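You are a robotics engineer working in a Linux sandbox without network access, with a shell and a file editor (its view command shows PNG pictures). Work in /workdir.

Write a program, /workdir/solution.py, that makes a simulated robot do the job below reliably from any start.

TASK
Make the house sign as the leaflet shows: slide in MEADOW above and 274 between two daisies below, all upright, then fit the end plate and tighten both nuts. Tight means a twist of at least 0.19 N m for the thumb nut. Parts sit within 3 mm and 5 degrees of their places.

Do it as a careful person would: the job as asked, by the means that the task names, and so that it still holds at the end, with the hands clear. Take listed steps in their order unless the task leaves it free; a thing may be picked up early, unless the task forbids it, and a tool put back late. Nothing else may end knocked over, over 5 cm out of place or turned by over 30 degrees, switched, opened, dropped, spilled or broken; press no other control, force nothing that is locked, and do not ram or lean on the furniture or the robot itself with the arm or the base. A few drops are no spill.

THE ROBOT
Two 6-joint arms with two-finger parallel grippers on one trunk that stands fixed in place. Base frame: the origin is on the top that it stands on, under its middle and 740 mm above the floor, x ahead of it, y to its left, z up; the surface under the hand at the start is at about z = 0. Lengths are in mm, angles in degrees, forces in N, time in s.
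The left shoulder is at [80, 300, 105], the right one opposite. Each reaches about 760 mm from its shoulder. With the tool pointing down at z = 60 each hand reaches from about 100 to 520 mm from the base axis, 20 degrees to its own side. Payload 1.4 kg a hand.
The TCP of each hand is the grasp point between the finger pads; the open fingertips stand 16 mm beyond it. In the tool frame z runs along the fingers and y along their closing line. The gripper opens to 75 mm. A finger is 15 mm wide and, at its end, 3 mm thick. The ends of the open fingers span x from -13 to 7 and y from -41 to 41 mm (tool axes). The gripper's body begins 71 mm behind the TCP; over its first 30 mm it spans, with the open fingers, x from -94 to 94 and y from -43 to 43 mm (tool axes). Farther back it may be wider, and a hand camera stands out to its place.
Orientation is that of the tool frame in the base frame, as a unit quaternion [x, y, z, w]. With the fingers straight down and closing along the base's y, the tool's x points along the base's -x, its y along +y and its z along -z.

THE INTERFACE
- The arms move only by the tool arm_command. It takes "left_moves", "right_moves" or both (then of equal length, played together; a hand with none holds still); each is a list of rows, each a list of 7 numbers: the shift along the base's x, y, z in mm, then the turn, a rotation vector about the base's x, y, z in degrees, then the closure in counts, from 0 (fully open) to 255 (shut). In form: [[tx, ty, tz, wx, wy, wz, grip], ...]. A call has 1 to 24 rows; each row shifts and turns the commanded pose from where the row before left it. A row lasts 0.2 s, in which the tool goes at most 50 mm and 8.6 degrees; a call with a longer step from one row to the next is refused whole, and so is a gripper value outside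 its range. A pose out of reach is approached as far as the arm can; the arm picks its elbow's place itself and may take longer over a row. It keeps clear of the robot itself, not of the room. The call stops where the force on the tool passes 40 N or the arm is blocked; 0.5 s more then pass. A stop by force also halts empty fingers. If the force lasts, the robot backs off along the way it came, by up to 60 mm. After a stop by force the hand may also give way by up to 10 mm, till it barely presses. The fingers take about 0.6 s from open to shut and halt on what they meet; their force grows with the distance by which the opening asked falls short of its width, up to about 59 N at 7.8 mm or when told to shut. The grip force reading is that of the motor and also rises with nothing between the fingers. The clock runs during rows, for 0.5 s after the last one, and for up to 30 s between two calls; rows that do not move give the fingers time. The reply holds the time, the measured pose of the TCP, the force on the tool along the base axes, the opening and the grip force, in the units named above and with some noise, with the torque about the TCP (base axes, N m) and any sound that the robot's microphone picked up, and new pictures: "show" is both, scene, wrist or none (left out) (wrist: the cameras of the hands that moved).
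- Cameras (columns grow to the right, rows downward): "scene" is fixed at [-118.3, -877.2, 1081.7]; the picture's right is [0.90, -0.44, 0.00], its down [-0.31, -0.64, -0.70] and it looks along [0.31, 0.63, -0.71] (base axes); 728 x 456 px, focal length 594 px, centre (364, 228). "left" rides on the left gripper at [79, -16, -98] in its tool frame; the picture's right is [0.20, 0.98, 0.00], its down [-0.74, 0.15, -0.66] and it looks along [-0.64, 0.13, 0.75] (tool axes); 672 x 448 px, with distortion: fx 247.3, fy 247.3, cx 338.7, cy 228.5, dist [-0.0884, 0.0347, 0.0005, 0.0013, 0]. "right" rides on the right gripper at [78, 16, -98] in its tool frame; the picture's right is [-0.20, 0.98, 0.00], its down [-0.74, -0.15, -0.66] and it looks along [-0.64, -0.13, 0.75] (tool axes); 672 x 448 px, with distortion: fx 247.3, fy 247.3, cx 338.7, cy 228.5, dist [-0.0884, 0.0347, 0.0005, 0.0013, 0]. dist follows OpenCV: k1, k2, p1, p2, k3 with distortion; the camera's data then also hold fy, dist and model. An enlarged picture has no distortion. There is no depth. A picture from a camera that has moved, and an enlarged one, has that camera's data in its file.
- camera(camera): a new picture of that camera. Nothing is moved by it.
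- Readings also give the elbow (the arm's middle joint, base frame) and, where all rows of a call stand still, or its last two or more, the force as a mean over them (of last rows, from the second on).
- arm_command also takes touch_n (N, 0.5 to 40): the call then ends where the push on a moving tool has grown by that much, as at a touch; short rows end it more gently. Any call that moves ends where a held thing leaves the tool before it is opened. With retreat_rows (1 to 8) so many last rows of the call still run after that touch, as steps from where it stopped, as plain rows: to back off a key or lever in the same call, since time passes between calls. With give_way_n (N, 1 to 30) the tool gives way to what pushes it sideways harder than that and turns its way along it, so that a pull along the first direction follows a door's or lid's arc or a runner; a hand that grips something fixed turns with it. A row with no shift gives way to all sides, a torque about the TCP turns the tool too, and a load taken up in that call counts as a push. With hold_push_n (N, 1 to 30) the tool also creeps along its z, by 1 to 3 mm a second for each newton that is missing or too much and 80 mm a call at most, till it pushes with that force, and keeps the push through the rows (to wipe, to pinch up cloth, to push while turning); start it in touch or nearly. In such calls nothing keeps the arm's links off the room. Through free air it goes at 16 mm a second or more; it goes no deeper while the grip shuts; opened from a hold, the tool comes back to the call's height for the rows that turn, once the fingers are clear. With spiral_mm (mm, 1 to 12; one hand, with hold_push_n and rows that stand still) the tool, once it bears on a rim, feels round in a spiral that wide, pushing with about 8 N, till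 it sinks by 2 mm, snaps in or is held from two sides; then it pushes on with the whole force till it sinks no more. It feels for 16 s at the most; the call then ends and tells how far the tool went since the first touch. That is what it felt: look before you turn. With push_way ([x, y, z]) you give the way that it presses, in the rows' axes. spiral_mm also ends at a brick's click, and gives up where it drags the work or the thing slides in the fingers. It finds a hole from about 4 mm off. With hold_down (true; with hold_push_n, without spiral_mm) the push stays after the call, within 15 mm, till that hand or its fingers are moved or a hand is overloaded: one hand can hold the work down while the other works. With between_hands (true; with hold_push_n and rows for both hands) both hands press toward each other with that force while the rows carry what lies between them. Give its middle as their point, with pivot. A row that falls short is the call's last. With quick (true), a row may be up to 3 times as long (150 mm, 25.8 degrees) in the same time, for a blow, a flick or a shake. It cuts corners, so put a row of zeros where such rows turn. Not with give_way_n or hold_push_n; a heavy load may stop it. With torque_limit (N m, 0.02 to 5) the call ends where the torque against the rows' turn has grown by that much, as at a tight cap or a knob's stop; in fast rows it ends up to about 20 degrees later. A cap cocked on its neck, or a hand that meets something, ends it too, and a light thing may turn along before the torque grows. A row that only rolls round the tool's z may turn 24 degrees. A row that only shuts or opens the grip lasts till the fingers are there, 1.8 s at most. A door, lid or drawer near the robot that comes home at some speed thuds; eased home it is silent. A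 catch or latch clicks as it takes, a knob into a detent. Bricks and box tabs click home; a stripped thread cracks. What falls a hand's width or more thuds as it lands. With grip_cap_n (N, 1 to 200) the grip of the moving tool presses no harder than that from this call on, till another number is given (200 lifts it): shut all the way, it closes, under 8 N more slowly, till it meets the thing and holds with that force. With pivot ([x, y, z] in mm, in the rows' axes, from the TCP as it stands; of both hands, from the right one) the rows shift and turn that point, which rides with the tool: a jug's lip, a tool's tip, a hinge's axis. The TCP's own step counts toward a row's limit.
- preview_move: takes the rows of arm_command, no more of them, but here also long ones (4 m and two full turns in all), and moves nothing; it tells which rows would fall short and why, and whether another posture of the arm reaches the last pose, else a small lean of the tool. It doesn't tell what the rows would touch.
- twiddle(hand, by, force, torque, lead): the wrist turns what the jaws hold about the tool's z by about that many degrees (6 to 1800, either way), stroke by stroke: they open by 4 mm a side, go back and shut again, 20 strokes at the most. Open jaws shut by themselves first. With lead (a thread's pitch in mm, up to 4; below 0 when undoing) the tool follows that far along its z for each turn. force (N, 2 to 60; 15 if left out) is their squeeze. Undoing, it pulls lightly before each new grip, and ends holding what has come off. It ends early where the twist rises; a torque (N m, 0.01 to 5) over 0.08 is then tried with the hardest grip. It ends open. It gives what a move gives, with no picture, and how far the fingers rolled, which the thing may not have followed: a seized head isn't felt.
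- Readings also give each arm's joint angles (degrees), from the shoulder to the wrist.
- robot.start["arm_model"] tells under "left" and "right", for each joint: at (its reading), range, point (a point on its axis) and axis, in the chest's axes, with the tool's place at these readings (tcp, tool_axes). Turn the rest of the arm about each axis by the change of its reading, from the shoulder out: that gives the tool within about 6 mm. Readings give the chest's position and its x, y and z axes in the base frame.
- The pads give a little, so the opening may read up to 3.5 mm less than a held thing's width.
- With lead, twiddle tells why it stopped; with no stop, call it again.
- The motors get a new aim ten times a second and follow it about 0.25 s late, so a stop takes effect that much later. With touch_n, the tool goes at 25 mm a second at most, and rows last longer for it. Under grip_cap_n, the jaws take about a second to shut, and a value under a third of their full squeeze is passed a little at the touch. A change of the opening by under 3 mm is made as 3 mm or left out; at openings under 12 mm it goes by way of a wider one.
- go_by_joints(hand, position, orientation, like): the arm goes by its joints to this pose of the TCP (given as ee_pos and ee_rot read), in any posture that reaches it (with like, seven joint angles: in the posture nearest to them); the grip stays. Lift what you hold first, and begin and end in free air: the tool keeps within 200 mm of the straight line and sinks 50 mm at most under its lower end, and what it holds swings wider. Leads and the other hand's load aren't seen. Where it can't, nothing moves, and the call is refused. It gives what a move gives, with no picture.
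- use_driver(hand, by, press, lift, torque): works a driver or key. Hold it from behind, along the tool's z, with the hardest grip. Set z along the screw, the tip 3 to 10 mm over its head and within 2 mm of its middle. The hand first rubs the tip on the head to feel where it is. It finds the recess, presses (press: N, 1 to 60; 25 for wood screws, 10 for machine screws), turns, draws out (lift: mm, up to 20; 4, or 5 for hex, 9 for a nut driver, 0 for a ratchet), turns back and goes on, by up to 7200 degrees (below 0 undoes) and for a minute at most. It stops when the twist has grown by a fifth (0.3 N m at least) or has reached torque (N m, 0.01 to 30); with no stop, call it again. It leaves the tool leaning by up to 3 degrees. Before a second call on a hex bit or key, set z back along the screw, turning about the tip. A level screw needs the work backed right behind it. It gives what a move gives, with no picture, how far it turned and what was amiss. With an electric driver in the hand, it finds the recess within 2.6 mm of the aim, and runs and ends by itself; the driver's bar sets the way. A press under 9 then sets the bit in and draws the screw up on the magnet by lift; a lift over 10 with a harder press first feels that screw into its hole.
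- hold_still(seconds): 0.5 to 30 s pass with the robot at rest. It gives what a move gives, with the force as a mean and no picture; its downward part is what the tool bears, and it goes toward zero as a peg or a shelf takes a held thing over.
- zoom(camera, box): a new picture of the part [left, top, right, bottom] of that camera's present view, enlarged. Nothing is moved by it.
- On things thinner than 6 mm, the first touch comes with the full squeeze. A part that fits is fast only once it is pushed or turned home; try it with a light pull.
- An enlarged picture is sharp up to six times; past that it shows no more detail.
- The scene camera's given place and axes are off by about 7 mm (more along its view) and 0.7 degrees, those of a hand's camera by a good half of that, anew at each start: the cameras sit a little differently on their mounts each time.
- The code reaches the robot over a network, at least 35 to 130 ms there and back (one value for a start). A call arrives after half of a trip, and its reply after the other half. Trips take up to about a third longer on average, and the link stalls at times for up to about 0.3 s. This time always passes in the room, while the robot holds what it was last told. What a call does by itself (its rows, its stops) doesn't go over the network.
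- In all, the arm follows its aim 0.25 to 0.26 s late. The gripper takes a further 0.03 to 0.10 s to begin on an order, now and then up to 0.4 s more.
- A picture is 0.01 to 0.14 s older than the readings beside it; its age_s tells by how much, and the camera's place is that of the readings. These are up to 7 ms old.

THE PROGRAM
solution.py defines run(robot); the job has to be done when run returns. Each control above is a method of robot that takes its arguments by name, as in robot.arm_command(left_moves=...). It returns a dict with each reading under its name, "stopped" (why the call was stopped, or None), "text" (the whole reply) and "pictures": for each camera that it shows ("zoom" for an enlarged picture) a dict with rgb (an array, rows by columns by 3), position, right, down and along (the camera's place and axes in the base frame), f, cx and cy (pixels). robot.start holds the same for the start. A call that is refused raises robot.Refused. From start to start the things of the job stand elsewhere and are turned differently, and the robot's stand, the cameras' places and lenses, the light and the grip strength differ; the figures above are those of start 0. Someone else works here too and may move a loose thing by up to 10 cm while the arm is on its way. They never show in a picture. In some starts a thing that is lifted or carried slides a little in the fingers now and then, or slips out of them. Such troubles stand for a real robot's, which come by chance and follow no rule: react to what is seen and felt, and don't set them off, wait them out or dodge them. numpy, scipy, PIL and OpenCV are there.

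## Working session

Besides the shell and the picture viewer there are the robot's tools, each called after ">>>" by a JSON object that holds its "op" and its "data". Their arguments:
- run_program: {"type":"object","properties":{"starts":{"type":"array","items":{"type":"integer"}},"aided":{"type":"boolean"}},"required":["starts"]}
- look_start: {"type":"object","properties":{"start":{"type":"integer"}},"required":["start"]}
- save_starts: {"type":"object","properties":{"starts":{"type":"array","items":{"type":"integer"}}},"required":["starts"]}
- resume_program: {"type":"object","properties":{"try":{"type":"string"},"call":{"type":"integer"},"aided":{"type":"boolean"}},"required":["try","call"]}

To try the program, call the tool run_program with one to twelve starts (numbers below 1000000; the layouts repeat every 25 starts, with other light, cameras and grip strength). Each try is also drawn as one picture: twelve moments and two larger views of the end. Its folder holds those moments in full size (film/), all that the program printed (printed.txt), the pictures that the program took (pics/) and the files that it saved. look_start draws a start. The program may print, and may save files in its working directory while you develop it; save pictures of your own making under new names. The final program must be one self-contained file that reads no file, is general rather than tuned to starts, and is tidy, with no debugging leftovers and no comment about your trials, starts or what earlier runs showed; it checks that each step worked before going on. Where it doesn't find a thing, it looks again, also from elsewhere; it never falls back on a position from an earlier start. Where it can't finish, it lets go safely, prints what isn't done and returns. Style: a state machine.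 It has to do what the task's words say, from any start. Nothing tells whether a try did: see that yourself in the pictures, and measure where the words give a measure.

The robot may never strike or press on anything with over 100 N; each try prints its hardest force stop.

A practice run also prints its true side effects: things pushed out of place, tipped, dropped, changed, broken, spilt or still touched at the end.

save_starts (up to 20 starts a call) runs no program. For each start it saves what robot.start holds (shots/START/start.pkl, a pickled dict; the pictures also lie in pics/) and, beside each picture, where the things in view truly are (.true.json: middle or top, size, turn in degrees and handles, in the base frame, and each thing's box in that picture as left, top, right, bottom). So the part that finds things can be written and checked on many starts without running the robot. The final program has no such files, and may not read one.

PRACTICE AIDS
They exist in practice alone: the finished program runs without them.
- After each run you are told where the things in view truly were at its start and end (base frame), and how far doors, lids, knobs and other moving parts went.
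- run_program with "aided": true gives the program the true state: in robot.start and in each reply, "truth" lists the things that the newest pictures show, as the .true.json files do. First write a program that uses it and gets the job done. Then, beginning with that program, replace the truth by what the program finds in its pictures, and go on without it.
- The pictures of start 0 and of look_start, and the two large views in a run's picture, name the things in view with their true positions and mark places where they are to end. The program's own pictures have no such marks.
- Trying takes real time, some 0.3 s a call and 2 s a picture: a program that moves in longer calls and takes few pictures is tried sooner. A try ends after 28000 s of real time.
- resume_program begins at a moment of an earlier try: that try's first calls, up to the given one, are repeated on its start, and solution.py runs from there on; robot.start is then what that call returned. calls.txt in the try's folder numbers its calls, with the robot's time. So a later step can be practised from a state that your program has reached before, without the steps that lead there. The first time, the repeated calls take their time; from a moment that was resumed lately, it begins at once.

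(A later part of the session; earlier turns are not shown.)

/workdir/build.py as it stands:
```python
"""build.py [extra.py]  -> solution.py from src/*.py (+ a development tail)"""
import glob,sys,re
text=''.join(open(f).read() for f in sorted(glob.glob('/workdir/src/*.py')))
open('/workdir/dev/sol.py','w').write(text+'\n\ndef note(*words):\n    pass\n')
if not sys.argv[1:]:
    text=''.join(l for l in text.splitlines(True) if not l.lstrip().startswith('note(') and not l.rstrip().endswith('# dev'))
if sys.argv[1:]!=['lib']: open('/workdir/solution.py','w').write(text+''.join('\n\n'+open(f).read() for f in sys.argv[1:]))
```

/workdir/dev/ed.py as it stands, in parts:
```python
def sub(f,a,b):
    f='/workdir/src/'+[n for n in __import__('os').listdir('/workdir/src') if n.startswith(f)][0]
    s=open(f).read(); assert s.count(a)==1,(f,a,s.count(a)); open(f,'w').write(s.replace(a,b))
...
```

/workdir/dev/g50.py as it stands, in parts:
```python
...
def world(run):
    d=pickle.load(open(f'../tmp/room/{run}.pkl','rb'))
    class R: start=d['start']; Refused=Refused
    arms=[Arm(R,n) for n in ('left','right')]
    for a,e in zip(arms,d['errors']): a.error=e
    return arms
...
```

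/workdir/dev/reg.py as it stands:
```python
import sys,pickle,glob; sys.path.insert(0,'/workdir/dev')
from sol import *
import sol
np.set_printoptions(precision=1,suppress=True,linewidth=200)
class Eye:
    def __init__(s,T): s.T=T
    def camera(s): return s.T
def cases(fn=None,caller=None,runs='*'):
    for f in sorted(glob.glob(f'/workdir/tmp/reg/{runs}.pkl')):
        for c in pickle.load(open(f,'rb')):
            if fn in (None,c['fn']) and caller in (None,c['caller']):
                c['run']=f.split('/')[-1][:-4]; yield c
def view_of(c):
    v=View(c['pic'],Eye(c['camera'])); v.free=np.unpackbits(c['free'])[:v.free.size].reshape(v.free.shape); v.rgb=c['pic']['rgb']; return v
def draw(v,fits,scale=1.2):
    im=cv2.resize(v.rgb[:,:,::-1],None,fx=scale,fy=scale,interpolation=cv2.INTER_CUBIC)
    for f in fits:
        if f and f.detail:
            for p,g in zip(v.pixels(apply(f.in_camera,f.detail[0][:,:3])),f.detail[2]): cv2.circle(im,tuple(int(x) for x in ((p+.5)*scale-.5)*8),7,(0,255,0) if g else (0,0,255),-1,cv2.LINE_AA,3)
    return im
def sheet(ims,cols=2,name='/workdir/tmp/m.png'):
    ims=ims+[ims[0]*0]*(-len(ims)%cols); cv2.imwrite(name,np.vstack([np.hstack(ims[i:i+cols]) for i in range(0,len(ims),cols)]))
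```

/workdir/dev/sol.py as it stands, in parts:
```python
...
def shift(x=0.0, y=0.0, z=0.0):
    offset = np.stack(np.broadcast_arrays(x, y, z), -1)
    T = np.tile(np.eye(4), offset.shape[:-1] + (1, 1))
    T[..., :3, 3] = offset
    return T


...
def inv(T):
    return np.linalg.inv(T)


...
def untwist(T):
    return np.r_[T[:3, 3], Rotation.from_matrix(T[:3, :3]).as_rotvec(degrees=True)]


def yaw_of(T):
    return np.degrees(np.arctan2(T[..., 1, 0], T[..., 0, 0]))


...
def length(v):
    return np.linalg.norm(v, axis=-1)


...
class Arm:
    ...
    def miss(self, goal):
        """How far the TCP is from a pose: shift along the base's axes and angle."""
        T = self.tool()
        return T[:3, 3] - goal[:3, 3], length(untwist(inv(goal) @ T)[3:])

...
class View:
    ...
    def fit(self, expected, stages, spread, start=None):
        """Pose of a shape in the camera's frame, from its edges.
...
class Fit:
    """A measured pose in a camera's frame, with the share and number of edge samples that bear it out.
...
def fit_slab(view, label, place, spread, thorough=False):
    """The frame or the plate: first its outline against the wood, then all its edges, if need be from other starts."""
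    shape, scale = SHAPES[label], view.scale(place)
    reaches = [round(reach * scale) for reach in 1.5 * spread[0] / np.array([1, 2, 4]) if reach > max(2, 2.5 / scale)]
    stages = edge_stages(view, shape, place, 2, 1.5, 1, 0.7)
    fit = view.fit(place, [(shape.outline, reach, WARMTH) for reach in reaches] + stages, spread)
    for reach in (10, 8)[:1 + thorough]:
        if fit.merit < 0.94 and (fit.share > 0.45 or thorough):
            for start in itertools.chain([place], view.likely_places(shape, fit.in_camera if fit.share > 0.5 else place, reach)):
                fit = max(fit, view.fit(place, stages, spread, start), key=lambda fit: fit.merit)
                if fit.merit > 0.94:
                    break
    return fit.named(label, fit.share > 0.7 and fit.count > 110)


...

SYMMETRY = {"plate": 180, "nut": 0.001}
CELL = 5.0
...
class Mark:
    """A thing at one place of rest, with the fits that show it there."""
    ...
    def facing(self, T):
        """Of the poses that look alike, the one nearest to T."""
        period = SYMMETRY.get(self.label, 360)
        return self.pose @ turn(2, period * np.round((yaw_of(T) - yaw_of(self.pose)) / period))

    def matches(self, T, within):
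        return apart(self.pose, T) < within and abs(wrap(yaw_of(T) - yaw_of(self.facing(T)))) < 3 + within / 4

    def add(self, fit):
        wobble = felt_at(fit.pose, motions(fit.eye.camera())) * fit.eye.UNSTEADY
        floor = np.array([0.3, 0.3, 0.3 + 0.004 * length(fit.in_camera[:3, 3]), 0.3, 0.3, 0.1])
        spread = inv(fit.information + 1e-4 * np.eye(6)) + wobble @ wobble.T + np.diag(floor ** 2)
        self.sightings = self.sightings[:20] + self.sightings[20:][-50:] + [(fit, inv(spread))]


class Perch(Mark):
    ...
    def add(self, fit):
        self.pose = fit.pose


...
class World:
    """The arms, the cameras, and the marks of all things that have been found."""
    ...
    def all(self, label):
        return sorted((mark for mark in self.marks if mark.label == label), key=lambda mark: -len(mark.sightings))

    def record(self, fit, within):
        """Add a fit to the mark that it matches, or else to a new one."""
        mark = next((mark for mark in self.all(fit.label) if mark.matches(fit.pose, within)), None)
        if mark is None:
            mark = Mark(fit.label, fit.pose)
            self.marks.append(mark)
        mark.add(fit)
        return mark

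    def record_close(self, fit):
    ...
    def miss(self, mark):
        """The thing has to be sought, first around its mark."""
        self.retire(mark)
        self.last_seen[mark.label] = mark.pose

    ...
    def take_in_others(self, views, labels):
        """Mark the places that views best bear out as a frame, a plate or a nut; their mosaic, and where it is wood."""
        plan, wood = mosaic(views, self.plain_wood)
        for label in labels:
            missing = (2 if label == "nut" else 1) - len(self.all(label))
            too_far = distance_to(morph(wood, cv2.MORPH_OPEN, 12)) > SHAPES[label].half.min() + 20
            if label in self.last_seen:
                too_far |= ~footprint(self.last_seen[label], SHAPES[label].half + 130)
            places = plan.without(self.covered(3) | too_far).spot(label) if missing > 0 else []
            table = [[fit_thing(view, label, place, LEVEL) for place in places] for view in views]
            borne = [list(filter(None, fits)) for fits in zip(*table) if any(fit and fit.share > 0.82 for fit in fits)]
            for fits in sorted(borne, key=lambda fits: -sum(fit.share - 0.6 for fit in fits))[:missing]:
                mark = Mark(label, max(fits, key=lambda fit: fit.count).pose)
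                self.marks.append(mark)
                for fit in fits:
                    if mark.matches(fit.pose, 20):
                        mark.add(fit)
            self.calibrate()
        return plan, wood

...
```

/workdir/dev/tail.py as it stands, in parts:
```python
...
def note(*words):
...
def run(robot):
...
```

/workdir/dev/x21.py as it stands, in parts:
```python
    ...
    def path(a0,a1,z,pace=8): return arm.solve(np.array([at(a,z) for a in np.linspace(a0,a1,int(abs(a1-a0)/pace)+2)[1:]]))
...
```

```bash
cd /workdir/dev && cp /tmp/rp_044_start128/state_690.pkl ../runs/044_start128/ && cat > h50.py <<'EOF'
from reg import *
cs=[c for c in cases('fit_slab','measure_frame','044_start128')]
for c in cs[-8:]:
    print(c['call'],c['res'] and c['res'][1:],c['args'][0])
c=[c for c in cs if not c['res']][0]
v=view_of(c); label,place,spread=c['args'][:3]
sol.Fit.named=lambda self,label,sound:self
f=sol.fit_slab(v,label,place,spread,thorough=True)
print(f.share,f.count,f.merit,untwist(inv(place)@f.in_camera))
im=draw(v,[f],1.5); im[cv2.resize(v.free,None,fx=1.5,fy=1.5,interpolation=cv2.INTER_NEAREST)==0]//=2
cv2.imwrite('/workdir/tmp/m.png',im)
# statistics over all
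import collections
rows=[(c['res'][1],c['res'][2],c['run'],c['call'],c['args'][0]) for c in cases('fit_slab','measure_frame') if c['res']]
print(len(rows)); print(sorted(rows,key=lambda r:r[1])[:12]); print(sorted(rows)[:12])
print([(c['run'],c['call']) for c in cases('fit_slab','measure_frame') if not c['res']])
EOF
python h50.py
```

```text
580 (np.float64(0.950381679389313), np.int64(249)) frame
594 (np.float64(0.9953703703703703), np.int64(215)) frame
605 (np.float64(0.9955357142857143), np.int64(223)) frame
618 (np.float64(0.9395017793594306), np.int64(264)) closed frame
629 (np.float64(0.966789667896679), np.int64(262)) closed frame
678 (np.float64(0.9862542955326461), np.int64(287)) closed frame
689 (np.float64(0.9964664310954063), np.int64(282)) closed frame
700 None closed frame
0.979381443298969 95 0.9697510549703416 [ 0.4 -1.4 -1.  -0.3 -0.  -0. ]
899
[(np.float64(0.9166666666666666), np.int64(132), '029_start6', 743, 'closed frame'), (np.float64(0.9640287769784173), np.int64(134), '029_start6', 694, 'closed frame'), (np.float64(0.9444444444444444), np.int64(136), '029_start6', 759, 'closed frame'), (np.float64(0.9155844155844156), np.int64(141), '031_start10', 718, 'closed frame'), (np.float64(0.9225806451612903), np.int64(143), '031_start10', 729, 'closed frame'), (np.float64(0.974025974025974), np.int64(150), '031_start10', 666, 'closed frame'), (np.float64(0.9741935483870968), np.int64(151), '031_start10', 656, 'closed frame'), (np.float64(0.9590643274853801), np.int64(164), '029_start6', 670, 'closed frame'), (np.float64(0.9704142011834319), np.int64(164), '029_start7', 814, 'closed frame'), (np.float64(0.9705882352941176), np.int64(165), '029_start7', 804, 'closed frame'), (np.float64(0.9829545454545454), np.int64(173), '029_start7', 713, 'closed frame'),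 (np.float64(0.9719101123595506), np.int64(173), '029_start7', 723, 'closed frame')]
[(np.float64(0.7198067632850241), np.int64(298), '022_start2', 512, 'closed frame'), (np.float64(0.7507246376811594), np.int64(259), '042_start55', 626, 'frame'), (np.float64(0.7619047619047619), np.int64(256), '042_start55', 578, 'frame'), (np.float64(0.7712609970674487), np.int64(263), '042_start55', 605, 'frame'), (np.float64(0.7717717717717718), np.int64(257), '042_start55', 593, 'frame'), (np.float64(0.7747747747747747), np.int64(258), '042_start55', 616, 'frame'), (np.float64(0.7862068965517242), np.int64(342), '042_start55', 279, 'frame'), (np.float64(0.8008948545861297), np.int64(358), '042_start55', 314, 'frame'), (np.float64(0.8087912087912088), np.int64(368), '022_start2', 555, 'closed frame'), (np.float64(0.8088578088578089), np.int64(347), '042_start55', 154, 'frame'), (np.float64(0.8122866894197952), np.int64(238), '027_start3', 709, 'closed frame'), (np.float64(0.8141176470588235), np.int64(346), '042_start55', 203, 'frame')]
[('031_start26', 329), ('038_start62', 665), ('044_start128', 700)]
```

```bash
cd /workdir/dev && cat > h51.py <<'EOF'
from reg import *
named=sol.Fit.named
for c in cases('fit_slab','measure_frame'):
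    if not c['res']:
        v=view_of(c); label,place,spread=c['args'][:3]
        sol.Fit.named=lambda self,label,sound:self
        f=sol.fit_slab(v,label,place,spread,thorough=True)
        print(c['run'],f.share,f.count,f.merit,untwist(inv(place)@f.in_camera))
# false-fit levels when the expected pose is off by 15..60 mm
rng=np.random.default_rng(0); cs=[c for c in cases('fit_slab','measure_frame','04*') if c['res']]
out=[]
for c in [cs[i] for i in rng.choice(len(cs),40,replace=False)]:
    v=view_of(c); label,place,spread=c['args'][:3]
    a=rng.uniform(0,6.28); r=rng.uniform(20,70)
    f=sol.fit_slab(v,label,place@shift(r*np.cos(a),r*np.sin(a)),spread,thorough=True)
    err=length(untwist(inv(c['res'][0])@f.in_camera)[:3])
    out.append((round(f.share,2),int(f.count),round(err),round(r*np.cos(a)),round(r*np.sin(a))))
print(sorted(out,reverse=True))
EOF
python h51.py; cd ..; sed -n 470,500p runs/044_start131/log.txt | cut -c1-170 | grep -v stroke; echo; sed -n 432,470p runs/044_start132/log.txt | cut -c1-170| grep -v stroke; echo; sed -n 145,175p runs/044_start128/log.txt | cut -c1-170
```

```text
031_start26 0.9461358313817331 404 0.7745351083332846 [ 3.7 -1.4 -6.8 -0.4 -0.8 -0.3]
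038_start62 0.35826771653543305 91 0.3419235001563358 [ 1.5  4.6 -1.3  0.  -0.1 -0.9]
044_start128 0.979381443298969 95 0.9697510549703416 [ 0.4 -1.4 -1.  -0.3 -0.  -0. ]
[(np.float64(0.77), 85, 45, -5, 47), (np.float64(0.73), 194, 23, -31, 4), (np.float64(0.69), 175, 51, 2, -46), (np.float64(0.67), 217, 69, 21, -63), (np.float64(0.66), 152, 69, 21, 64), (np.float64(0.64), 151, 20, -16, -14), (np.float64(0.62), 272, 19, 13, -20), (np.float64(0.61), 148, 69, -16, -65), (np.float64(0.59), 272, 43, 41, -14), (np.float64(0.58), 70, 42, -41, 0), (np.float64(0.57), 220, 21, -14, 24), (np.float64(0.55), 122, 61, -57, 18), (np.float64(0.54), 164, 51, 2, -45), (np.float64(0.53), 313, 63, 63, 6), (np.float64(0.52), 236, 35, -31, -21), (np.float64(0.52), 192, 69, -46, -48), (np.float64(0.51), 247, 68, 67, -8), (np.float64(0.51), 172, 23, 16, -16), (np.float64(0.5), 98, 52, 7, 51), (np.float64(0.49), 228, 26, 21, -10), (np.float64(0.49), 193, 71, -62, 24), (np.float64(0.47), 199, 56, -58, -11), (np.float64(0.46), 197, 60, -50, 41), (np.float64(0.45), 189, 56, -49, 29), (np.float64(0.44), 33, 71, -51, -48), (np.float64(0.43), 180, 15, -4, -20), (np.float64(0.41), 204, 15, 3, 22), (np.float64(0.39), 155, 29, -25, 17), (np.float64(0.37), 232, 60, 42, 37), (np.float64(0.37), 176, 24, -17, 19), (np.float64(0.37), 160, 67, 61, -30), (np.float64(0.37), 102, 24, 7, -31), (np.float64(0.33), 101, 58, -16, 51), (np.float64(0.33), 58, 42, -33, -16), (np.float64(0.32), 161, 53, 41, 26), (np.float64(0.32), 140, 53, 55, 14), (np.float64(0.32), 107, 75, 41, 55), (np.float64(0.31), 97, 63, 53, 31), (np.float64(0.27), 133, 67, -63, 25), (np.float64(0.26), 114, 65, 47, -39)]
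-- approach nut #644 964s
measure v101 0.99/95
at [0.8 1.7 0.5 0.  0.  0. ]
-- grasp nut #646 967s
lowered [ 1.5 -0.4 -0.1] 0.24 [0.5, 0.2, 0.8]
gap 22.30 24.50
-- carry nut #650 970s
to True [131.  -67.4  38. ] 90.00
-- set_nut nut #651 974s
hold v102 0.98/56 [-1.1 -1.3  1.6  0.1  0.1  0. ]
frame v103 0.91/214 [0.5 1.5 0.5 0.2 0.  0.2]
stud v104 1.00/29 [131.1 -67.5   0. ]
over [-0.6  0.4 -0.1] 0.27
lowered [ 0.9 -0.2  0.9] 0.18 [-0.3, -1.0, 2.4]
-- check_nut nut #661 985s
frame v105 0.91/135 [-2.4 -1.   0.1  0.2  0.1  0.3]
inspect v106 None None right 0
SETBACK a thumb nut is not seen in the frame
-- recover nut #667 993s
-- choose nut #669 994s
-- check_nut nut #669 994s
frame v107 0.82/142 [ 0.6  0.  -0.7 -0.2 -0.   0.2]
inspect v108 0.97/93 [131.1 -67.3  32.7   0.    0.   90. ] right 0
-- turn_nut nut #672 997s
arc 210.00 right 0.00
lowered [0.3 0.9 0.8] 0.17 [-1.1, -2.0, 1.2]
gap 23.80 24.50
gap 22.10 24.50
gap 23.80 24.50

-- approach nut #591 864s
measure v095 0.83/80 0.85/82
at [-0.3  0.5  0.3  0.   0.  -0. ]
-- grasp nut #594 870s
lowered [-0.6  1.3 -0.7] 0.17 [-0.2, -0.6, 0.7]
gap 23.50 24.50
-- carry nut #600 874s
to True [131.   67.4  38. ] -120.00
-- set_nut nut #601 878s
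hold v096 1.00/59 [-0.2  0.4  0.6 -0.8 -0.1 -0. ]
frame v097 0.97/224 [ 1.6 -0.7  1.  -0.2 -0.   0.1]
stud v098 1.00/29 [131.   67.4   0. ]
over [-0.6 -0.3 -0.1] 0.18
lowered [-0.1 -0.1  6.6] 0.21 [0.8, 1.9, 6.6]
lowered [-1.  -1.3  6.7] 0.33 [1.2, 0.8, 6.6]
lowered [-0.6 -1.   6.5] 0.14 [0.9, 1.3, 7.1]
SETBACK a thumb nut does not go onto the studs
-- recover nut #613 906s
-- choose nut #616 910s
-- carry nut #616 910s
to True [131.   67.4  38. ] -120.00
-- set_nut nut #617 912s
hold v099 1.00/59 [-0.1 -0.   0.2 -0.1 -0.2 -0. ]
frame v100 0.97/195 [-1.7 -0.5  0.1 -0.   0.1 -0.3]
stud v101 0.96/23 [131.2  67.4   0. ]
over [-0.1 -1.5 -1.3] 0.28
lowered [-0.9 -1.3  7.5] 0.13 [-0.4, -0.9, 5.0]
lowered [-0.6 -1.4  7.4] 0.37 [0.4, -0.1, 5.3]
lowered [-0.1  0.5  2.1] 0.49 [-0.8, 2.5, 0.6]
-- check_nut nut #631 940s
frame v102 0.95/218 [ 0.7  0.  -0.3 -0.1  0.3 -0.1]
inspect v103 0.97/93 [ 130.3   67.3   32.7    0.3   -0.  -120. ] right 0
-- turn_nut nut #634 943s
arc 105.00 right 0.00
lowered [ 0.3 -0.2 -0.1] 0.27 [0.2, -0.5, 0.1]
gap 22.80 24.50
gap 23.10 24.50

-- approach D #231 432s
measure v030 1.00/130
at [ 0.6 -0.3 -0.3  0.   0.   0.4]
-- grasp D #235 438s
lowered [-0.1 -0.4  1. ] 0.13 [0.7, -1.5, 4.1]
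gap 33.90 35.00
-- carry D #239 441s
to True [127.4  33.2  14.4] 0.00
-- lay_tile D #240 444s
hold v031 1.00/87 [-0.3 -0.  -4.6 -2.4  0.2 -0. ]
SETBACK the D tile does not sit well in the hand
-- recover D #241 445s
-- choose D #244 448s
-- carry D #244 448s
to False [275. 375.   0.] 90.00
-- put_down D #245 451s
hold v032 0.99/86 [-0.  -0.2 -0.2 -0.2  0.3 -0.3]
lowered [-0.7  0.4  0.4] 0.09 [1.2, -0.3, 1.3]
-- choose D #251 457s
grip left 35.00 0 0.01 [274.3 375.4   0. ]
-- approach D #251 457s
measure v033 1.00/130
at [-0.  -0.2 -2.2  0.   0.   0.3]
-- grasp D #254 460s
lowered [-0.3 -0.4  0.4] 0.12 [-1.4, 0.7, 2.8]
gap 33.90 35.00
-- carry D #258 464s
to True [127.4  33.2  14.4] 0.00
-- lay_tile D #259 465s
hold v034 0.99/79 [-0.3 -0.4  0.2 -0.3 -0.3 -0.2]
frame v035 1.00/413 [ 0.2  0.8  0.   0.1 -0.1 -0.1]
```

```bash
cd /workdir && cat > /tmp/e1.py <<'EOF'
import sys; sys.path.insert(0,'/workdir/dev')
from ed import *
sub('f','''SYMMETRY = {"plate": 180, "nut": 0.001}''','''SYMMETRY = {"plate": 180, "closed frame": 180, "nut": 0.001}''')
sub('f','''    def record(self, fit, within):
        """Add a fit to the mark that it matches, or else to a new one."""
        mark = next((mark for mark in self.all(fit.label) if mark.matches(fit.pose, within)), None)
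        if mark is None:
            mark = Mark(fit.label, fit.pose)
            self.marks.append(mark)
        mark.add(fit)
        return mark
''','''    def new_mark(self, label, T):
        """Mark a place; a thing that looks alike from both ends is taken to head as it did before."""
        mark = Mark(label, T)
        mark.pose = mark.facing(self.last_seen.get(label, T))
        self.marks.append(mark)
        return mark

    def record(self, fit, within):
        """Add a fit to the mark that it matches, or else to a new one."""
        matching = [mark for mark in self.all(fit.label) if mark.matches(fit.pose, within)]
        (matching[0] if matching else self.new_mark(fit.label, fit.pose)).add(fit)
''')
sub('f','''                mark = Mark(label, max(fits, key=lambda fit: fit.count).pose)
                self.marks.append(mark)
''','''                mark = self.new_mark(label, max(fits, key=lambda fit: fit.count).pose)
''')
sub('e','''    return fit.named(label, fit.share > 0.7 and fit.count > 110)''','''    return fit.named(label, fit.share > 0.7 and fit.count > (60 if thorough and fit.share > 0.88 else 110))''')
EOF
python /tmp/e1.py && grep -n "record(" src/*.py && grep -n "marks.append" src/*.py && cat dev/tail.py && cat src/g_plan.py
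```

```text
src/f_world.py:285:    def record(self, fit, within):
src/f_world.py:295:            self.record(fit, 20)
src/f_world.py:320:                self.record(fit, 50)
src/f_world.py:326:                self.record(fit, 35)
src/h_work.py:175:        world.record(fit, 8)
src/i_job.py:113:            self.world.record(fit, 20)
src/f_world.py:282:        self.marks.append(mark)
src/f_world.py:293:            self.marks.append(Perch(fit.label, fit.pose))
src/i_job.py:86:            world.marks.append(Mark(label, self.dragged_from.pop(label)))
src/i_job.py:169:        self.world.marks.append(Mark(self.mark.label, shift(*arm.miss(touched)[0]) @ self.target))
src/i_job.py:232:        self.world.marks.append(Mark(grip.label, self.arm.tool() @ inv(grip.hold)))
src/i_job.py:238:        self.world.marks.append(Perch(self.step.label, self.seen @ self.rest))
import sys,os,time; sys.path.insert(0,'/workdir/dev')
from harness import Tap
_log=[None,None,0]
def note(*words):
    out=[]
    for i,w in enumerate(words):
        if isinstance(w,View):
            im=cv2.resize(w.rgb[:,:,::-1],None,fx=1.5,fy=1.5,interpolation=cv2.INTER_CUBIC)
            for f in words[i+1]:
                if f and f.detail:
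                    for p,g in zip(w.pixels(apply(f.in_camera,f.detail[0][:,:3])),f.detail[2]): cv2.circle(im,tuple(int(x) for x in ((p+.5)*1.5-.5)*8),7,(0,255,0) if g else (0,0,255),-1,cv2.LINE_AA,3)
            _log[2]+=1; name=f'v{_log[2]:03d}_{words[0]}.jpg'; os.makedirs('dbg',exist_ok=True); cv2.imwrite('dbg/'+name,im); out.append(name[:4])
        elif isinstance(w,list) and all(isinstance(f,Fit) or f is None for f in w): out+=[f'{f.share:.2f}/{f.count}' if f else 'None' for f in w]
        elif isinstance(w,(float,np.floating)): out.append(f'{w:.2f}')
        else: out.append(str(w))
    if words[0]=='--': out.append(f'#{_log[1].count} {time.time()-_t0:.0f}s')
    print(*out,file=_log[0],flush=True)
_t0=time.time()
import pickle,json
class _P(pickle.Pickler):
    def persistent_id(s,o): return 'robot' if o is _log[1] else ('cls',o.__name__) if isinstance(o,type) and globals().get(o.__name__) is o and o.__module__==Job.__module__ else None
class _U(pickle.Unpickler):
    def persistent_load(s,p): return _log[1] if p=='robot' else globals()[p[1]]
_advance=Job.advance
def _save(self):
    for a in self.world.arms: a.reply={k:v for k,v in a.reply.items() if k!='pictures'}
    with open(f'state_{_log[1].count}.pkl','wb') as f: _P(f).dump(self)
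def advance(self):
    r=_advance(self)
    if len(self.steps) in DEV.get('forget',{}).get(os.path.basename(os.getcwd()).split('start')[-1],()): self.world.miss(self.world.frame)
    if len(self.steps)<=3 or DEV.get('all'): _save(self)
    return r
Job.advance=advance
_survey=Job.survey
def survey(self):
    r=_survey(self); _save(self); note('rss',resource.getrusage(resource.RUSAGE_SELF).ru_maxrss//1024)
    return None if DEV.get('survey') else r
import resource
_dm=World.draw_map
def draw_map(self,views,labels):
    _dm(self,views,labels)
    if len(labels)>1 and type(_log[1]).__name__=='Tap':
        out=dict(views=[dict(pic=dict(rgb=v.rgb,f=v.focal[0],fy=v.focal[1],cx=v.centre[0]+.5,cy=v.centre[1]+.5,dist=v.distortion),free=np.packbits(v.free),camera=v.camera,scene=v.eye is self.scene) for v in views],
                 marks=[(k.label,k.pose) for k in self.marks],counts=[len(k.sightings) for k in self.marks],errors=[a.error for a in self.arms],mounts=[a.mount for a in self.arms],start=dict(_log[1].start))
        pickle.dump(out,open('/workdir/tmp/room/'+os.path.basename(os.getcwd())+'.pkl','wb'))
World.draw_map=draw_map
Job.survey=survey
DEV=json.load(open('/workdir/dev/cfg.json'))
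def run(robot):
    np.set_printoptions(precision=1,suppress=True,linewidth=160); cv2.setNumThreads(1)
    _log[0]=open('log.txt','w'); _log[1]=robot=robot if type(robot).__name__=='Replay' else Tap(robot)
    if DEV.get('state'):
        job=_U(open('/workdir/runs/'+DEV['state'],'rb')).load(); robot.count=int(DEV['state'].split('_')[-1][:-4])
        experiment(job) if "experiment" in globals() else job.run(job.choose)
    else:
        job=Job(robot); job.run(job.survey)


# ---------------------------------------------------------------- planning

TRAVEL = 54.0
LEANS = (-30, -15, 0, 15, 30, 41)
REGRASP, MOST_HAZARD = 3.0, 22.0
PAD, NO_LOAD = np.array([0, 0, 12.0]), np.zeros((0, 3))
NUT_GAP, NUT_TIPS, ARC_STEP = 39.0, RAIL_TOP + PLATE_THICK + 4, 7.5
TIPPED = shift(z=NUT_RADIUS - 1) @ turn(1, 78) @ shift(z=-7)
HAND_BULK = np.vstack([grid((-94, -55, -15, 14), (-43, 0, 43), (-71,)), grid((-94, -44, 6), (-43, 43), (-110,)),
                       grid((55, 97), (-32, 32), (-80, -118)), grid((-84, -4), (-40, 40), (-165, -225))])

LINK_BULK = {2: grid((-28,), (-33, 33), (100, 170, 245)), 3: np.vstack([grid((-36, 36), (-36, 36), (0, 74)), (-88, 0, 76)])}

# The robot keeps balls (middle, radius) on a moving arm out of capsules (two ends, radius) around the rest of it.
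FINGER_BALLS = np.array([(-2, 0, 8, 2), (2, 8, -30, 1), (-31, 3, -25, 6), (-81, 14, -62, 9), (-7, 12, -62, 11)])
PALM_BALLS = np.array([(-79, 23, -75, 13), (-39, 6, -86, 29), (-5, 33, -75, 2)])
CAMERA_BALLS = np.array([(89, -17, -113, 6), (86, -28, -109, 1), (37, -12, -108, 2), (-46, 0, -142, 24)])
LINK_BALLS = {2: np.array([(-60, 0, 130, 29)]), 3: np.array([(-59, 0, 76, 31), (21, 0, 53, 25), (-7, 0, 10, 44)])}
MAST = ((-11, 0, 6, 5, 0, 26, 58), (-5, 0, 33, -1, 0, 81, 41), (3, 0, 84, -117, 0, 426, 27))
FOOT = ((-1, 92, -62, -1, -92, -62, 32), (21, 84, -61, 21, -84, -61, 31))
LIMBS = {0: (15, 23, -4, 15, -23, -4, 43), 1: (9, 0, -5, -16, 0, 262, 46), 2: (-55, 0, 0, -60, 0, 260, 60),
         6: (-20, 0, -200, 0, 0, -60, 130)}


def hand_points(gap):
    racks = grid((-92,), np.linspace(-1, 1, 5) * (gap / 2 + 22), (-49,))
    return np.vstack([finger_hull(1, gap), finger_hull(-1, gap), racks, HAND_BULK])


def clearance(arm, links, others, gap):
    """Least distance between an arm and the rest of the robot, from the poses of both arms' links."""
    half = np.vstack([FINGER_BALLS + (0, gap / 2, 0, 0), PALM_BALLS])
    groups = {6: np.vstack([half, half * (1, -1, 1, 1), CAMERA_BALLS * (1, arm.side, 1, 1)]), **LINK_BALLS}
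    middles = np.concatenate([apply(links[k], balls[:, :3]) for k, balls in groups.items()], -2)
    radii = np.concatenate([balls[:, 3] for balls in groups.values()])

    def distance(T, capsule, count=None):
        start, end = np.split(apply(T, np.reshape(capsule[:6], (2, 3))), 2, -2)
        offsets, axis = middles[..., :count, :] - start, end - start
        along = np.clip(offsets @ np.swapaxes(axis, -1, -2) / length(axis)[..., None] ** 2, 0, 1)
        return (length(offsets - along * axis) - radii[:count]).min(-1) - capsule[6]
    feet = [shift(*np.reshape(chain[0], (-1, 4, 4))[0, :3, 3]) for chain in (links, others)]
    return np.min([distance(np.eye(4), capsule) for capsule in MAST]
                  + [distance(T, capsule) for T in feet for capsule in FOOT]
                  + [distance(others[k], capsule) for k, capsule in LIMBS.items()]
                  + [distance(links[k], LIMBS[k], len(groups[6])) for k in (0, 1)], 0)


def hover(T):
    """The pose raised so that it can be carried over all the parts."""
    return shift(z=max(TRAVEL - T[2, 3], 28)) @ T


def lead_in(pull):
    """From where a fingertip comes down on a thing that it is to drag: from the side that the pull goes to."""
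    return 40 * pull / length(pull)[..., None] + TRAVEL * Z


def cheapest(plans):
    """Of plans that begin with their effort, the rest of the easiest one."""
    effort, *rest = min(plans, key=lambda plan: plan[0])
    if not np.isfinite(effort):
        raise Setback("a thing lies out of reach")
    return rest


class Step:
    """One part of the job: where it is laid in the frame, and where it ends."""

    def __init__(self, label, laid, final=None, last=False):
        self.label, self.laid, self.final, self.last = label, laid, laid if final is None else final, last

    def __str__(self):
        return {"plate": "the end plate", "nut": "a thumb nut"}.get(self.label, f"the {self.label} tile")

    def on_track(self, T):
        """Whether a pose in the frame lies on the way from where the thing is laid to where it ends."""
        nearest = np.clip(T[:3, 3], *np.sort([self.laid[:3, 3], self.final[:3, 3]], 0))
        turned = wrap(yaw_of(T), SYMMETRY.get(self.label, 360))
        return (np.abs(T[:3, 3] - nearest) < (9, 5, 6)).all() and abs(turned) < 8 and tilt_of(T) < 9


def leaflet_steps():
    steps = []
    for y, row in ((CHANNEL_Y, "MEADOW"), (-CHANNEL_Y, ("daisy", "2", "7", "4", "daisy"))):
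        for k, label in enumerate(row):
            final = shift(WIDTHS[label] * (k + 0.5) - CHANNEL_END, y, FLOOR)
            steps.append(Step(label, shift(CHANNEL_END + 4.7 + WIDTHS[label] / 2, y, FLOOR), final, k == len(row) - 1))
    steps.append(Step("plate", shift(STUD_X, 0, RAIL_TOP)))
    return steps + [Step("nut", shift(STUD_X, y, STUD_TOP), shift(STUD_X, y, RAIL_TOP + PLATE_THICK))
                    for y in (STUD_Y, -STUD_Y)]


class Grip:
    """A way for one arm to hold a thing: `hold` is the tool's pose in the thing's frame.

    The steepest lean is for reaching far; it takes the thing by its near end."""

    def __init__(self, arm, label, side, lean):
        self.arm, self.label, self.lean, self.steep, self.tries = arm, label, lean, lean > 30, 0
        across = side % 180 == 90
        sizes = {"nut": (2 * NUT_RADIUS, 0), "plate": (14, 50)}.get(label) or (WIDTHS[label], TILE_LENGTH)
        self.width, extent = sizes if across or label == "nut" else sizes[::-1]
        self.gap = min(self.width + 16, OPEN)
        off_centre = self.steep * max(extent / 2 - 13, 0)
        self.hold = turn(2, side) @ shift(-off_centre) @ upright(0, lean) @ shift(*-PAD)
        self.level = {"nut": 4.5, "plate": PLATE_THICK + 2.5}.get(label, 2.0)
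        self.hold[2, 3] += self.level - self.tips()
        self.fits_frame = (across or label == "nut") and -15 <= lean <= 30
        self.cost = 0.6 * (lean / 30) ** 2 + 0.5 * (lean < -15)

    def tips(self):
        """Height of the fingertips over the thing's underside."""
        return apply(self.hold, finger_hull(1, self.width))[:, 2].min()

    def holds(self):
        """Whether the shut fingers stand as far apart as the thing is wide."""
        return -5 < self.arm.gap - self.width < 2


class Pusher(Grip):
    """The shut fingers behind a tile: `hold` is the tool's pose from the foot of the tile's rear edge."""

    def __init__(self, arm, side, lean):
        super().__init__(arm, "M", side, lean)
        self.width = self.gap = 0
        sections = np.vstack([finger_hull(1, 0), finger_hull(-1, 0)]).reshape(2, -1, 4, 3)
        ends = apply(self.hold, np.linspace(sections[:, 0], sections[:, 1], 17).reshape(-1, 3))
        low = ends[ends[:, 2] < TILE_THICK - 1]
        front = low[low[:, 0] < low[:, 0].min() + 0.5].mean(0)
        self.hold = shift(-front[0], -front[1], 1) @ self.hold
        overhang = front[0] - ends[ends[:, 2] < TILE_THICK + 7, 0].min()
        self.fits_frame = overhang < 6
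        self.cost += 0.2 * overhang + 0.6 * (side % 180 != 90)


def grips(arms, label):
    sides = {"nut": range(0, 360, 30), "plate": (90, 270)}.get(label, range(0, 360, 90))
    return [Grip(arm, label, side, lean) for arm in arms for side in sides for lean in LEANS]


class Planner:
    """Chooses grips, places to put a thing down for a new grip, views, and ways through the air."""

    def __init__(self, world):
        self.world, self.shunned, self.parks = world, [], {}

    def hazard(self, arm, q, gap, load=NO_LOAD):
        """How badly the arm crowds the room and the robot itself, both as the motors read it and as it truly is."""
        other = next(other for other in self.world.arms if other is not arm)
        links, park, room = arm.links(q), self.parks.get(other, other.q), self.world.room
        free = np.minimum(clearance(arm, arm.chain(q), other.chain(park), gap), clearance(arm, links, other.links(park), gap) + 10)
        cost = (np.clip(12 - free, 0, None) / 3) ** 2
        if room:
            hand = apply(links[-1], np.vstack([hand_points(gap), load]))
            limbs = [apply(links[k], bulk) for k, bulk in LINK_BULK.items()]
            cost += 0.3 * room.intrusion(hand) + (room.collision(np.concatenate([hand, *limbs], -2)) / 18) ** 2
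        return cost

    def effort(self, arm, tools, gap, lift=TRAVEL, caution=1):
        """How awkward it is to work at tool poses and `lift` mm over them; infinite out of reach."""
        q = arm.solve(np.stack([tools, shift(z=lift) @ tools]))
        slack = np.minimum(q - JOINT_LOW, JOINT_HIGH - q).min(0)
        cost = 2 * (np.clip(1 - slack / (10, 10, 12, 4, 10, 12), 0, None) ** 2).sum(-1) + 0.3 * (q[0, ..., 5] / 116) ** 2
        folded, stretched = np.clip(-10 - q[..., 1].min(0), 0, None), np.clip(42 - q[..., 2].min(0), 0, None)
        cost = np.array(cost + 0.05 * folded + (stretched / 6) ** 2)
        reached = ~np.isnan(cost)
        if reached.any():
            hazard = self.hazard(arm, q[:, reached], gap).max(0)
            cost[reached] += np.where(hazard < MOST_HAZARD, caution * hazard, np.inf)
        for who, T in self.shunned:
            alike = (apart(tools, T) < 45) & (np.abs(tools - T)[..., :3, :3].max((-1, -2)) < 0.2)
            cost += 4 * alike * (who is arm)
        return np.where(np.isnan(cost), np.inf, cost)

    def crowding(self, tools, gap, mark):
        """How deep the hand would reach into the other things, with a margin that grows away from the fingertips."""
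        hand, depth = hand_points(gap), np.zeros(np.shape(tools)[:-2])
        hand = hand[apply(tools, hand)[..., 2].reshape(-1, len(hand)).min(0) < STUD_TOP]
        margins = (4 + 0.2 * (TIP - hand[:, 2]))[:, None, None] * (1, 1, 0)
        for other in self.world.marks:
            near = inside(other, tools, 130)
            if other is not mark and near.any():
                local, boxes = apply(inv(other.pose) @ tools[near], hand)[..., None, :], SHAPES[other.label].boxes
                within = np.minimum(local - boxes[:, 0] + 99 * Z, boxes[:, 1] - local) + margins
                depth[near] += within.min(-1).max((-1, -2), initial=0)
        return depth

    # -- taking and laying

    def spots(self, label, own):
        """Poses on the bare table where a thing can be put down with room for the fingers."""
        half, others = SHAPES[label].half, (mark for mark in self.world.marks if mark is not own)
        leeway = distance_to(np.any([~self.world.room.bare, *(footprint(m.pose, SHAPES[m.label].half) for m in others)], 0))
        spine = grid((0,), np.linspace(-1, 1, 5) * (half[1] - half[0]), (0,))
        places, kept = shift(*grid(np.arange(100, 700, 25), np.arange(-700, 701, 25)).T), []
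        for yaw in np.arange(0, SYMMETRY.get(label, 360), 30):
            free = (leeway[cells(apply(places @ turn(2, yaw), spine))] > 1.4 * half[0] + 24).all(1)
            while free.any():
                kept.append(places[free.argmax()] @ turn(2, yaw))
                free &= apart(places, kept[-1]) > 60
        return np.reshape(kept, (-1, 4, 4))

    def at_frame(self, grip, places):
        """Effort of working with a grip at poses in the frame; over a nut the hand should be upright, its camera on the frame's side."""
        tools = places @ grip.hold
        cost = self.effort(grip.arm, self.world.frame.pose @ tools, min(grip.gap, grip.width + 12), TRAVEL - FLOOR) + grip.cost
        if grip.label == "nut":
            cost += (length((tools @ shift(-60))[..., :2, 3] - (100, 0)) / 80) ** 2 + abs(grip.lean) / 4
        return cost if grip.fits_frame else cost + np.inf

    def laying(self, step, grip):
        """Effort of laying the thing in the frame with a grip, and the best pose for it there."""
        turns = {"nut": np.arange(0, 360, 30), "plate": (0, 180)}.get(step.label, (0,))
        places = step.laid @ turn(2, np.array(turns))
        cost = self.at_frame(grip, places)
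        return cost.min(), places[cost.argmin()]

    def relays(self, step, choices, direct, own):
        """Places for a new grip, the effort that remains from each, and that which remains with each grip."""
        spots = self.spots(step.label, own)
        table = self.taking(choices, spots, own) + [[2 * grip.steep] for grip in choices]
        onward = direct
        for _ in range(3):
            rest = REGRASP + (table + onward[:, None]).min(0)
            onward = np.minimum(direct, (table + rest).min(1, initial=np.inf))
        return spots, rest, onward

    def taking(self, choices, places, own, lift=TRAVEL):
        """Effort of taking a thing at places with each of some grips; `own` is its mark."""
        return np.array([self.effort(grip.arm, places @ grip.hold, grip.gap, lift) + grip.cost
                         + 0.8 * self.crowding(places @ grip.hold, grip.gap, own) for grip in choices])

    def choose_grip(self, step, mark):
        """The best grip on a thing where it lies, and the whole effort of the step with it."""
        choices = grips(self.world.arms, step.label)
        for grip in choices:
            grip.gap -= 6 * isinstance(mark, Perch)
        taking = self.taking(choices, mark.pose, mark, hover(mark.pose)[2, 3] - mark.pose[2, 3])
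        onward = np.array([self.laying(step, grip)[0] for grip in choices])
        if (taking + onward).min() > taking.min() + onward.min() + REGRASP:
            onward = self.relays(step, choices, onward, mark)[2]
        return choices[(taking + onward).argmin()], (taking + onward).min()

    def choose_place(self, step, grip):
        """Where to take a held thing: (True, pose in the frame) or (False, pose on the table)."""
        choices = grips(self.world.arms, step.label)
        direct = np.array([self.laying(step, choice)[0] for choice in choices])
        cost, place = self.laying(step, grip)
        if cost < direct.min() + REGRASP:
            return True, place
        spots, rest, _ = self.relays(step, choices, direct, None)
        here = self.taking([grip], spots, None)[0] + apart(spots, grip.arm.tool()) / 600
        total = here + np.minimum(rest, 1000)
        if not np.isfinite(min(cost, total.min(initial=np.inf))):
            raise Setback(f"there is no place to take {step} to")
        return (True, place) if cost <= total.min(initial=np.inf) else (False, spots[total.argmin()])

    def touching(self, mark, arm, gap):
        """The least effort of setting a fingertip on a thing's top and the grip for it, by a random search that narrows."""
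        shape, hand, chance = SHAPES[mark.label], hand_points(gap), np.random.default_rng(0)
        draws = chance.uniform(-1, 1, (16000, 5))
        for spread in 0.3 * 0.8 ** np.arange(14):
            headings, leans, rolls = (draws[:, :3] * (180, 25, 120) + (0, 35, 0)).T
            spots, slants = draws[:, 3:] * (shape.half - 8), upright(headings, leans) @ turn(2, rolls)
            tops = np.max([high[2] * (np.abs(spots) < high[:2] + 3).all(1) for _, high in shape.boxes], 0)
            holds = shift(*spots.T, tops) @ slants @ shift(-2, np.sign(slants[:, 2, 1]) * (gap / 2 + 1), -TIP)
            headroom = apply(mark.pose @ holds, hand[hand[:, 2] < -30])[..., 2].min(1)
            cost = self.effort(arm, mark.pose @ holds, gap, 10, 4) + self.crowding(mark.pose @ holds, gap, mark) + leans / 30
            cost += length(spots - (12 - shape.half.min()) * turn(2, headings)[:, :2, 0]) / 15 + gap / 40
            cost += np.where(headroom > 0, np.clip(22 - headroom, 0, None) / 3, np.inf)
            steps = np.linspace(0, spread, 25)[:, None, None] * chance.normal(size=(25, 20, 5))
            draws = np.clip(draws[cost.argsort()[:20]] + steps, -1, 1).reshape(-1, 5)
        grip = Grip(arm, mark.label, 0, 0)
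        grip.hold, grip.gap = holds[cost.argmin()], gap
        note("touch", arm.name, gap, cost.min(), *(v[cost.argmin()] for v in (wrap(headings + yaw_of(mark.pose)), leans, rolls, spots, headroom)))
        return cost.min(), grip

    def choose_drag(self, mark):
        """For a thing too far off or too cramped to grip well: a fingertip on its top, and a pull that frees it."""
        arms, shape, choices = self.world.arms, SHAPES[mark.label], grips(self.world.arms, mark.label)
        taking = self.taking(choices, mark.pose, mark).min()
        if taking < 5:
            return None
        cost, grip = min((self.touching(mark, arm, gap) for arm in arms for gap in (0, OPEN)), key=lambda plan: plan[0])
        if not cost < taking:
            return None
        fingers = (mark.pose @ grip.hold)[:2, 2]
        bearings, spans = grid(range(-105, 106, 7), range(40, 221, 20)).T
        pulls = -spans[:, None] * turn(2, np.degrees(np.arctan2(*fingers[::-1])) + bearings)[:, :3, 0]
        trails = shift(*np.moveaxis(np.linspace(0, pulls, 9)[1:], -1, 0)) @ mark.pose
        cost = np.minimum(self.taking(choices, trails[-1], mark).min(0), 12 + apart(trails[-1], shift(*grip.arm.base)) / 50)
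        cost += spans / 120 + (bearings / 100) ** 2 + self.effort(grip.arm, trails @ grip.hold, grip.gap, 10, 4).max(0)
        cost += self.crowding(shift(z=-8) @ trails @ grip.hold, grip.gap, mark).max(0)
        for share in (0.3, 1):
            cost += self.effort(grip.arm, shift(*share * lead_in(pulls).T) @ mark.pose @ grip.hold, grip.gap, 0) / 2
        cost += 3 * self.world.room.intrusion(apply(trails, shape.hull(8))).max(0)
        for other in self.world.marks:
            met = inside(other, trails, length(shape.half)) & (other is not mark)
            cost += 6 * (met.mean(0) + met[-1])
        return (grip, pulls[cost.argmin()]) if np.isfinite(cost.min()) else None

    def tipping(self, T):
        """A steep grip on a nut, and a tool pose that leans so far back that the nut then stands on its rim."""
        places, plans = (self.spots("nut", None)[:, None] @ turn(2, np.arange(0, 360, 30))).reshape(-1, 4, 4) @ TIPPED, []
        for arm in self.world.arms:
            choices = [Grip(arm, "nut", side, LEANS[-1]) for side in range(0, 360, 30)]
            taking, leaving = self.taking(choices, T, None), self.taking(choices[:1], places, None)[0] + apart(places, T) / 200
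            plans.append((taking.min() + leaving.min(), choices[taking.argmin()], places[leaving.argmin()] @ choices[0].hold))
        return cheapest(plans)

    def toppling(self, T):
        """An arm, and the poses of its shut fingers before and after they push over a nut that stands on its rim."""
        yaws, leans = grid(range(0, 360, 30), (0, 15, 30)).T
        tools = T @ shift([[-20], [14]], 0, NUT_HEIGHT + 4) @ upright(yaws, leans) @ shift(-2, 0, -TIP)
        extra = self.crowding(tools, 0, None).max(0) + leans / 15
        return cheapest((cost, arm, *pair) for arm in self.world.arms
                        for cost, *pair in zip(self.effort(arm, tools, 0).max(0) + extra, *tools))

    # -- working on a thing in the frame

    def handler(self, label, *places):
        """The grip for looking at a thing at poses in the frame, and for pushing or turning it there."""
        arms, foot = self.world.arms, self.world.frame.pose @ shift(*places[0][:2, 3])
        arcs = {arm: len(self.arc(arm, foot)) if label == "nut" else 99 for arm in arms}
        pushers = (Pusher(arm, side, lean) for arm in arms for side in range(0, 360, 30) for lean in (-15, 0, 15, 30))

        def cost(grip):
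            change = np.abs(grip.arm.solve(self.world.frame.pose @ places[0] @ grip.hold) - grip.arm.q).max()
            return self.at_frame(grip, np.array(places)).max() + np.nan_to_num(change) / 150 + 120 / (arcs[grip.arm] + 1)
        return min((grip for grip in (pushers if label in WIDTHS else grips(arms, label)) if grip.fits_frame), key=cost)

    def arc(self, arm, foot):
        """A long clockwise run of tool poses with the fingers around the nut on a stud; they lean if that gains room."""
        choices = [Grip(arm, "nut", 0, lean) for lean in (0, 15, 30, -15)]
        holds = np.array([shift(z=NUT_TIPS - grip.level) @ grip.hold for grip in choices])
        tools = shift(*foot[:3, 3]) @ turn(2, -np.arange(0, 720, ARC_STEP)) @ holds[:, None]
        cost = self.effort(arm, tools, NUT_GAP, 0) + self.world.room.intrusion(apply(tools, hand_points(NUT_GAP)))
        runs = [(row, list(run)) for row, free in enumerate(cost < cost.min() + 2)
                for good, run in itertools.groupby(range(len(free)), key=free.item) if good]
        row, run = max(runs, key=lambda entry: min(len(entry[1]), 14) + len(entry[1]) / 50 - 2 * entry[0], default=(0, []))
        return tools[row, run]

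    # -- searching and travelling

    def vantages(self, near):
        """Arms, tool poses and the places they look at: a given place from several sides, then all the table."""
        room, places = self.world.room, grid(np.arange(60, 850, 140), np.arange(-840, 841, 140))
        places = places[(distance_to(room.table) < 30)[cells(places)] & (room.afar[cells(places)] < 150)]
        places = sorted(places, key=lambda place: length(place - near))
        yaws, leans, distances = grid(range(0, 360, 30), (0, 20, 40), (110, 220)).T
        used = collections.defaultdict(float)
        for place in [near] * 2 + places[:6] + [near] + places[6:] + places:
            tools = shift(*place) @ upright(yaws, leans) @ shift(18, 0, -distances)
            efforts = np.array([self.effort(arm, tools, OPEN, 0) for arm in self.world.arms])
            costs = np.where(efforts < 3.5, efforts + leans / 40 + distances / 25 + used[tuple(place)], np.inf)
            which, best = np.unravel_index(costs.argmin(), costs.shape)
            used[tuple(place)] += 3 * (np.abs(wrap(yaws - yaws[best])) < 80)
            if np.isfinite(costs.min()):
                yield self.world.arms[which], tools[best], place

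    def routes(self, arm, ends):
        """Postures to pass between two others: none, drawn in toward the arm's foot, swung aside, or raised."""
        tools, outward = arm.tool(ends), turn(2, ends[:, 0])[:, :3, 0]
        radii = ((tools[:, :3, 3] - arm.base) * outward).sum(1)
        yield []
        for radius in (360, 280, 200):
            yield arm.solve(shift(*(outward * (radius - radii)[:, None]).T) @ tools)
        for swung in (ends + (swing, 0, 0, 0, 0, 0) for swing in (-15, 15, -30, 30)):
            yield from (swung[:1], swung[1:], swung)
        yield arm.solve(shift(z=120) @ tools)

    def way(self, arm, goal, gap, load):
        """A path to a posture that keeps the arm and its load off the table and away from tall things."""
        points, ends = np.vstack([hand_points(gap), load]), np.array([arm.q, goal])
        low = min(apply(arm.tool(ends), points)[..., 2].min(), TRAVEL)
        best = np.inf, None, None
        for route in self.routes(arm, ends):
            path = arm.sweep([q for q in route if not np.isnan(q).any()] + [goal])
            trace = arm.tool(path)
            raised = arm.solve(shift(z=np.clip(low - apply(trace, points)[..., 2].min(1), 0, None)) @ trace)
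            path = np.where(np.isnan(raised), path, raised)
            risk = self.hazard(arm, path, gap, load)
            risk += np.clip(low - 6 - apply(arm.tool(path), points)[..., 2].min(1), 0, None)
            best = min(best, (risk.sum() + 0.08 * len(path), risk.max(), path), key=lambda entry: entry[0])
            if risk.sum() < 0.5:
                break
        if best[1] > self.hazard(arm, ends, gap, load).max() + 20:
            raise Blocked(f"the {arm.name} arm has no free way")
        return best[2]
```

```bash
cd /workdir && cat > dev/x50.py <<'EOF'
def experiment(job):
    job.world.miss(job.world.frame); note('last',yaw_of(job.world.last_seen['closed frame']))
    nm=World.new_mark
    def new_mark(self,label,T):
        m=nm(self,label,T); note('newmark',label,yaw_of(T),yaw_of(m.pose)); return m
    World.new_mark=new_mark
    job.run(job.choose)
EOF
echo '{"state":"044_start128/state_690.pkl"}' > dev/cfg.json && python build.py dev/tail.py dev/x50.py
```

```text
(no output)
```

>>> {"op": "resume_program", "data": {"try": "044_start128", "call": 690}}

```text
start 128: the program ran to its end; ended at 1362 s after 187 calls; force stops 0; side effects: none; picture: runs/045_start128/film.png
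truly, at the start (base frame, mm): slate sign frame middle [332.0, 151.0, 19.0], turned 86.0 degrees; letter m tile middle [97.0, 41.0, 4.0], turned -150.0 degrees; letter e tile middle [396.0, 458.0, 4.0], turned -18.0 degrees; letter a tile middle [494.0, 379.0, 4.0], turned -94.0 degrees; letter d tile middle [471.0, -13.0, 4.0], turned -131.0 degrees; letter o tile middle [96.0, 514.0, 4.0], turned -57.0 degrees; letter w tile middle [183.0, -121.0, 4.0], turned -6.0 degrees; daisy tile middle [486.0, 509.0, 4.0], turned 49.0 degrees; number two tile middle [381.0, -231.0, 4.0], turned -172.0 degrees; number seven tile middle [208.0, 435.0, 4.0], turned 47.0 degrees; number four tile middle [568.0, -60.0, 4.0], turned -175.0 degrees; daisy tile middle [453.0, -130.0, 4.0], turned -132.0 degrees; end plate middle [492.0, 207.0, 10.0], turned -1.0 degrees; thumb nut middle [467.0, 314.0, 7.0], turned -88.0 degrees; thumb nut middle [517.0, 61.0, 7.0], turned -92.0 degrees; sun picture tile middle [368.0, -367.0, 5.0], turned 2.0 degrees
truly, at the end (base frame, mm): slate sign frame middle [332.0, 151.0, 19.0], turned 86.0 degrees; letter m tile middle [294.0, 65.0, 18.0], turned 86.0 degrees; daisy tile middle [360.0, 65.0, 18.0], turned 86.0 degrees; number two tile middle [363.0, 107.0, 18.0], turned 86.0 degrees; daisy tile middle [371.0, 232.0, 18.0], turned 86.0 degrees; end plate middle [341.0, 283.0, 28.0], turned 86.0 degrees; thumb nut middle [408.0, 278.0, 32.0], turned -154.0 degrees; pennant picture tile middle [274.0, -555.0, 5.0], turned -94.0 degrees; goldfish picture tile middle [274.0, -461.0, 5.0], turned 177.0 degrees; number five tile middle [369.0, 530.0, 4.0], turned -94.0 degrees; lighthouse picture tile middle [368.0, -555.0, 5.0], turned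 -4.0 degrees; starfish picture tile middle [368.0, -461.0, 5.0], turned -93.0 degrees; sail picture tile middle [274.0, -367.0, 5.0], turned -85.0 degrees; sun picture tile middle [368.0, -367.0, 5.0], turned 2.0 degrees; gull picture tile middle [462.0, -461.0, 5.0], turned 93.0 degrees; cloud picture tile middle [462.0, -367.0, 5.0], turned -177.0 degrees
The sign is assembled and both nuts are tight.
```

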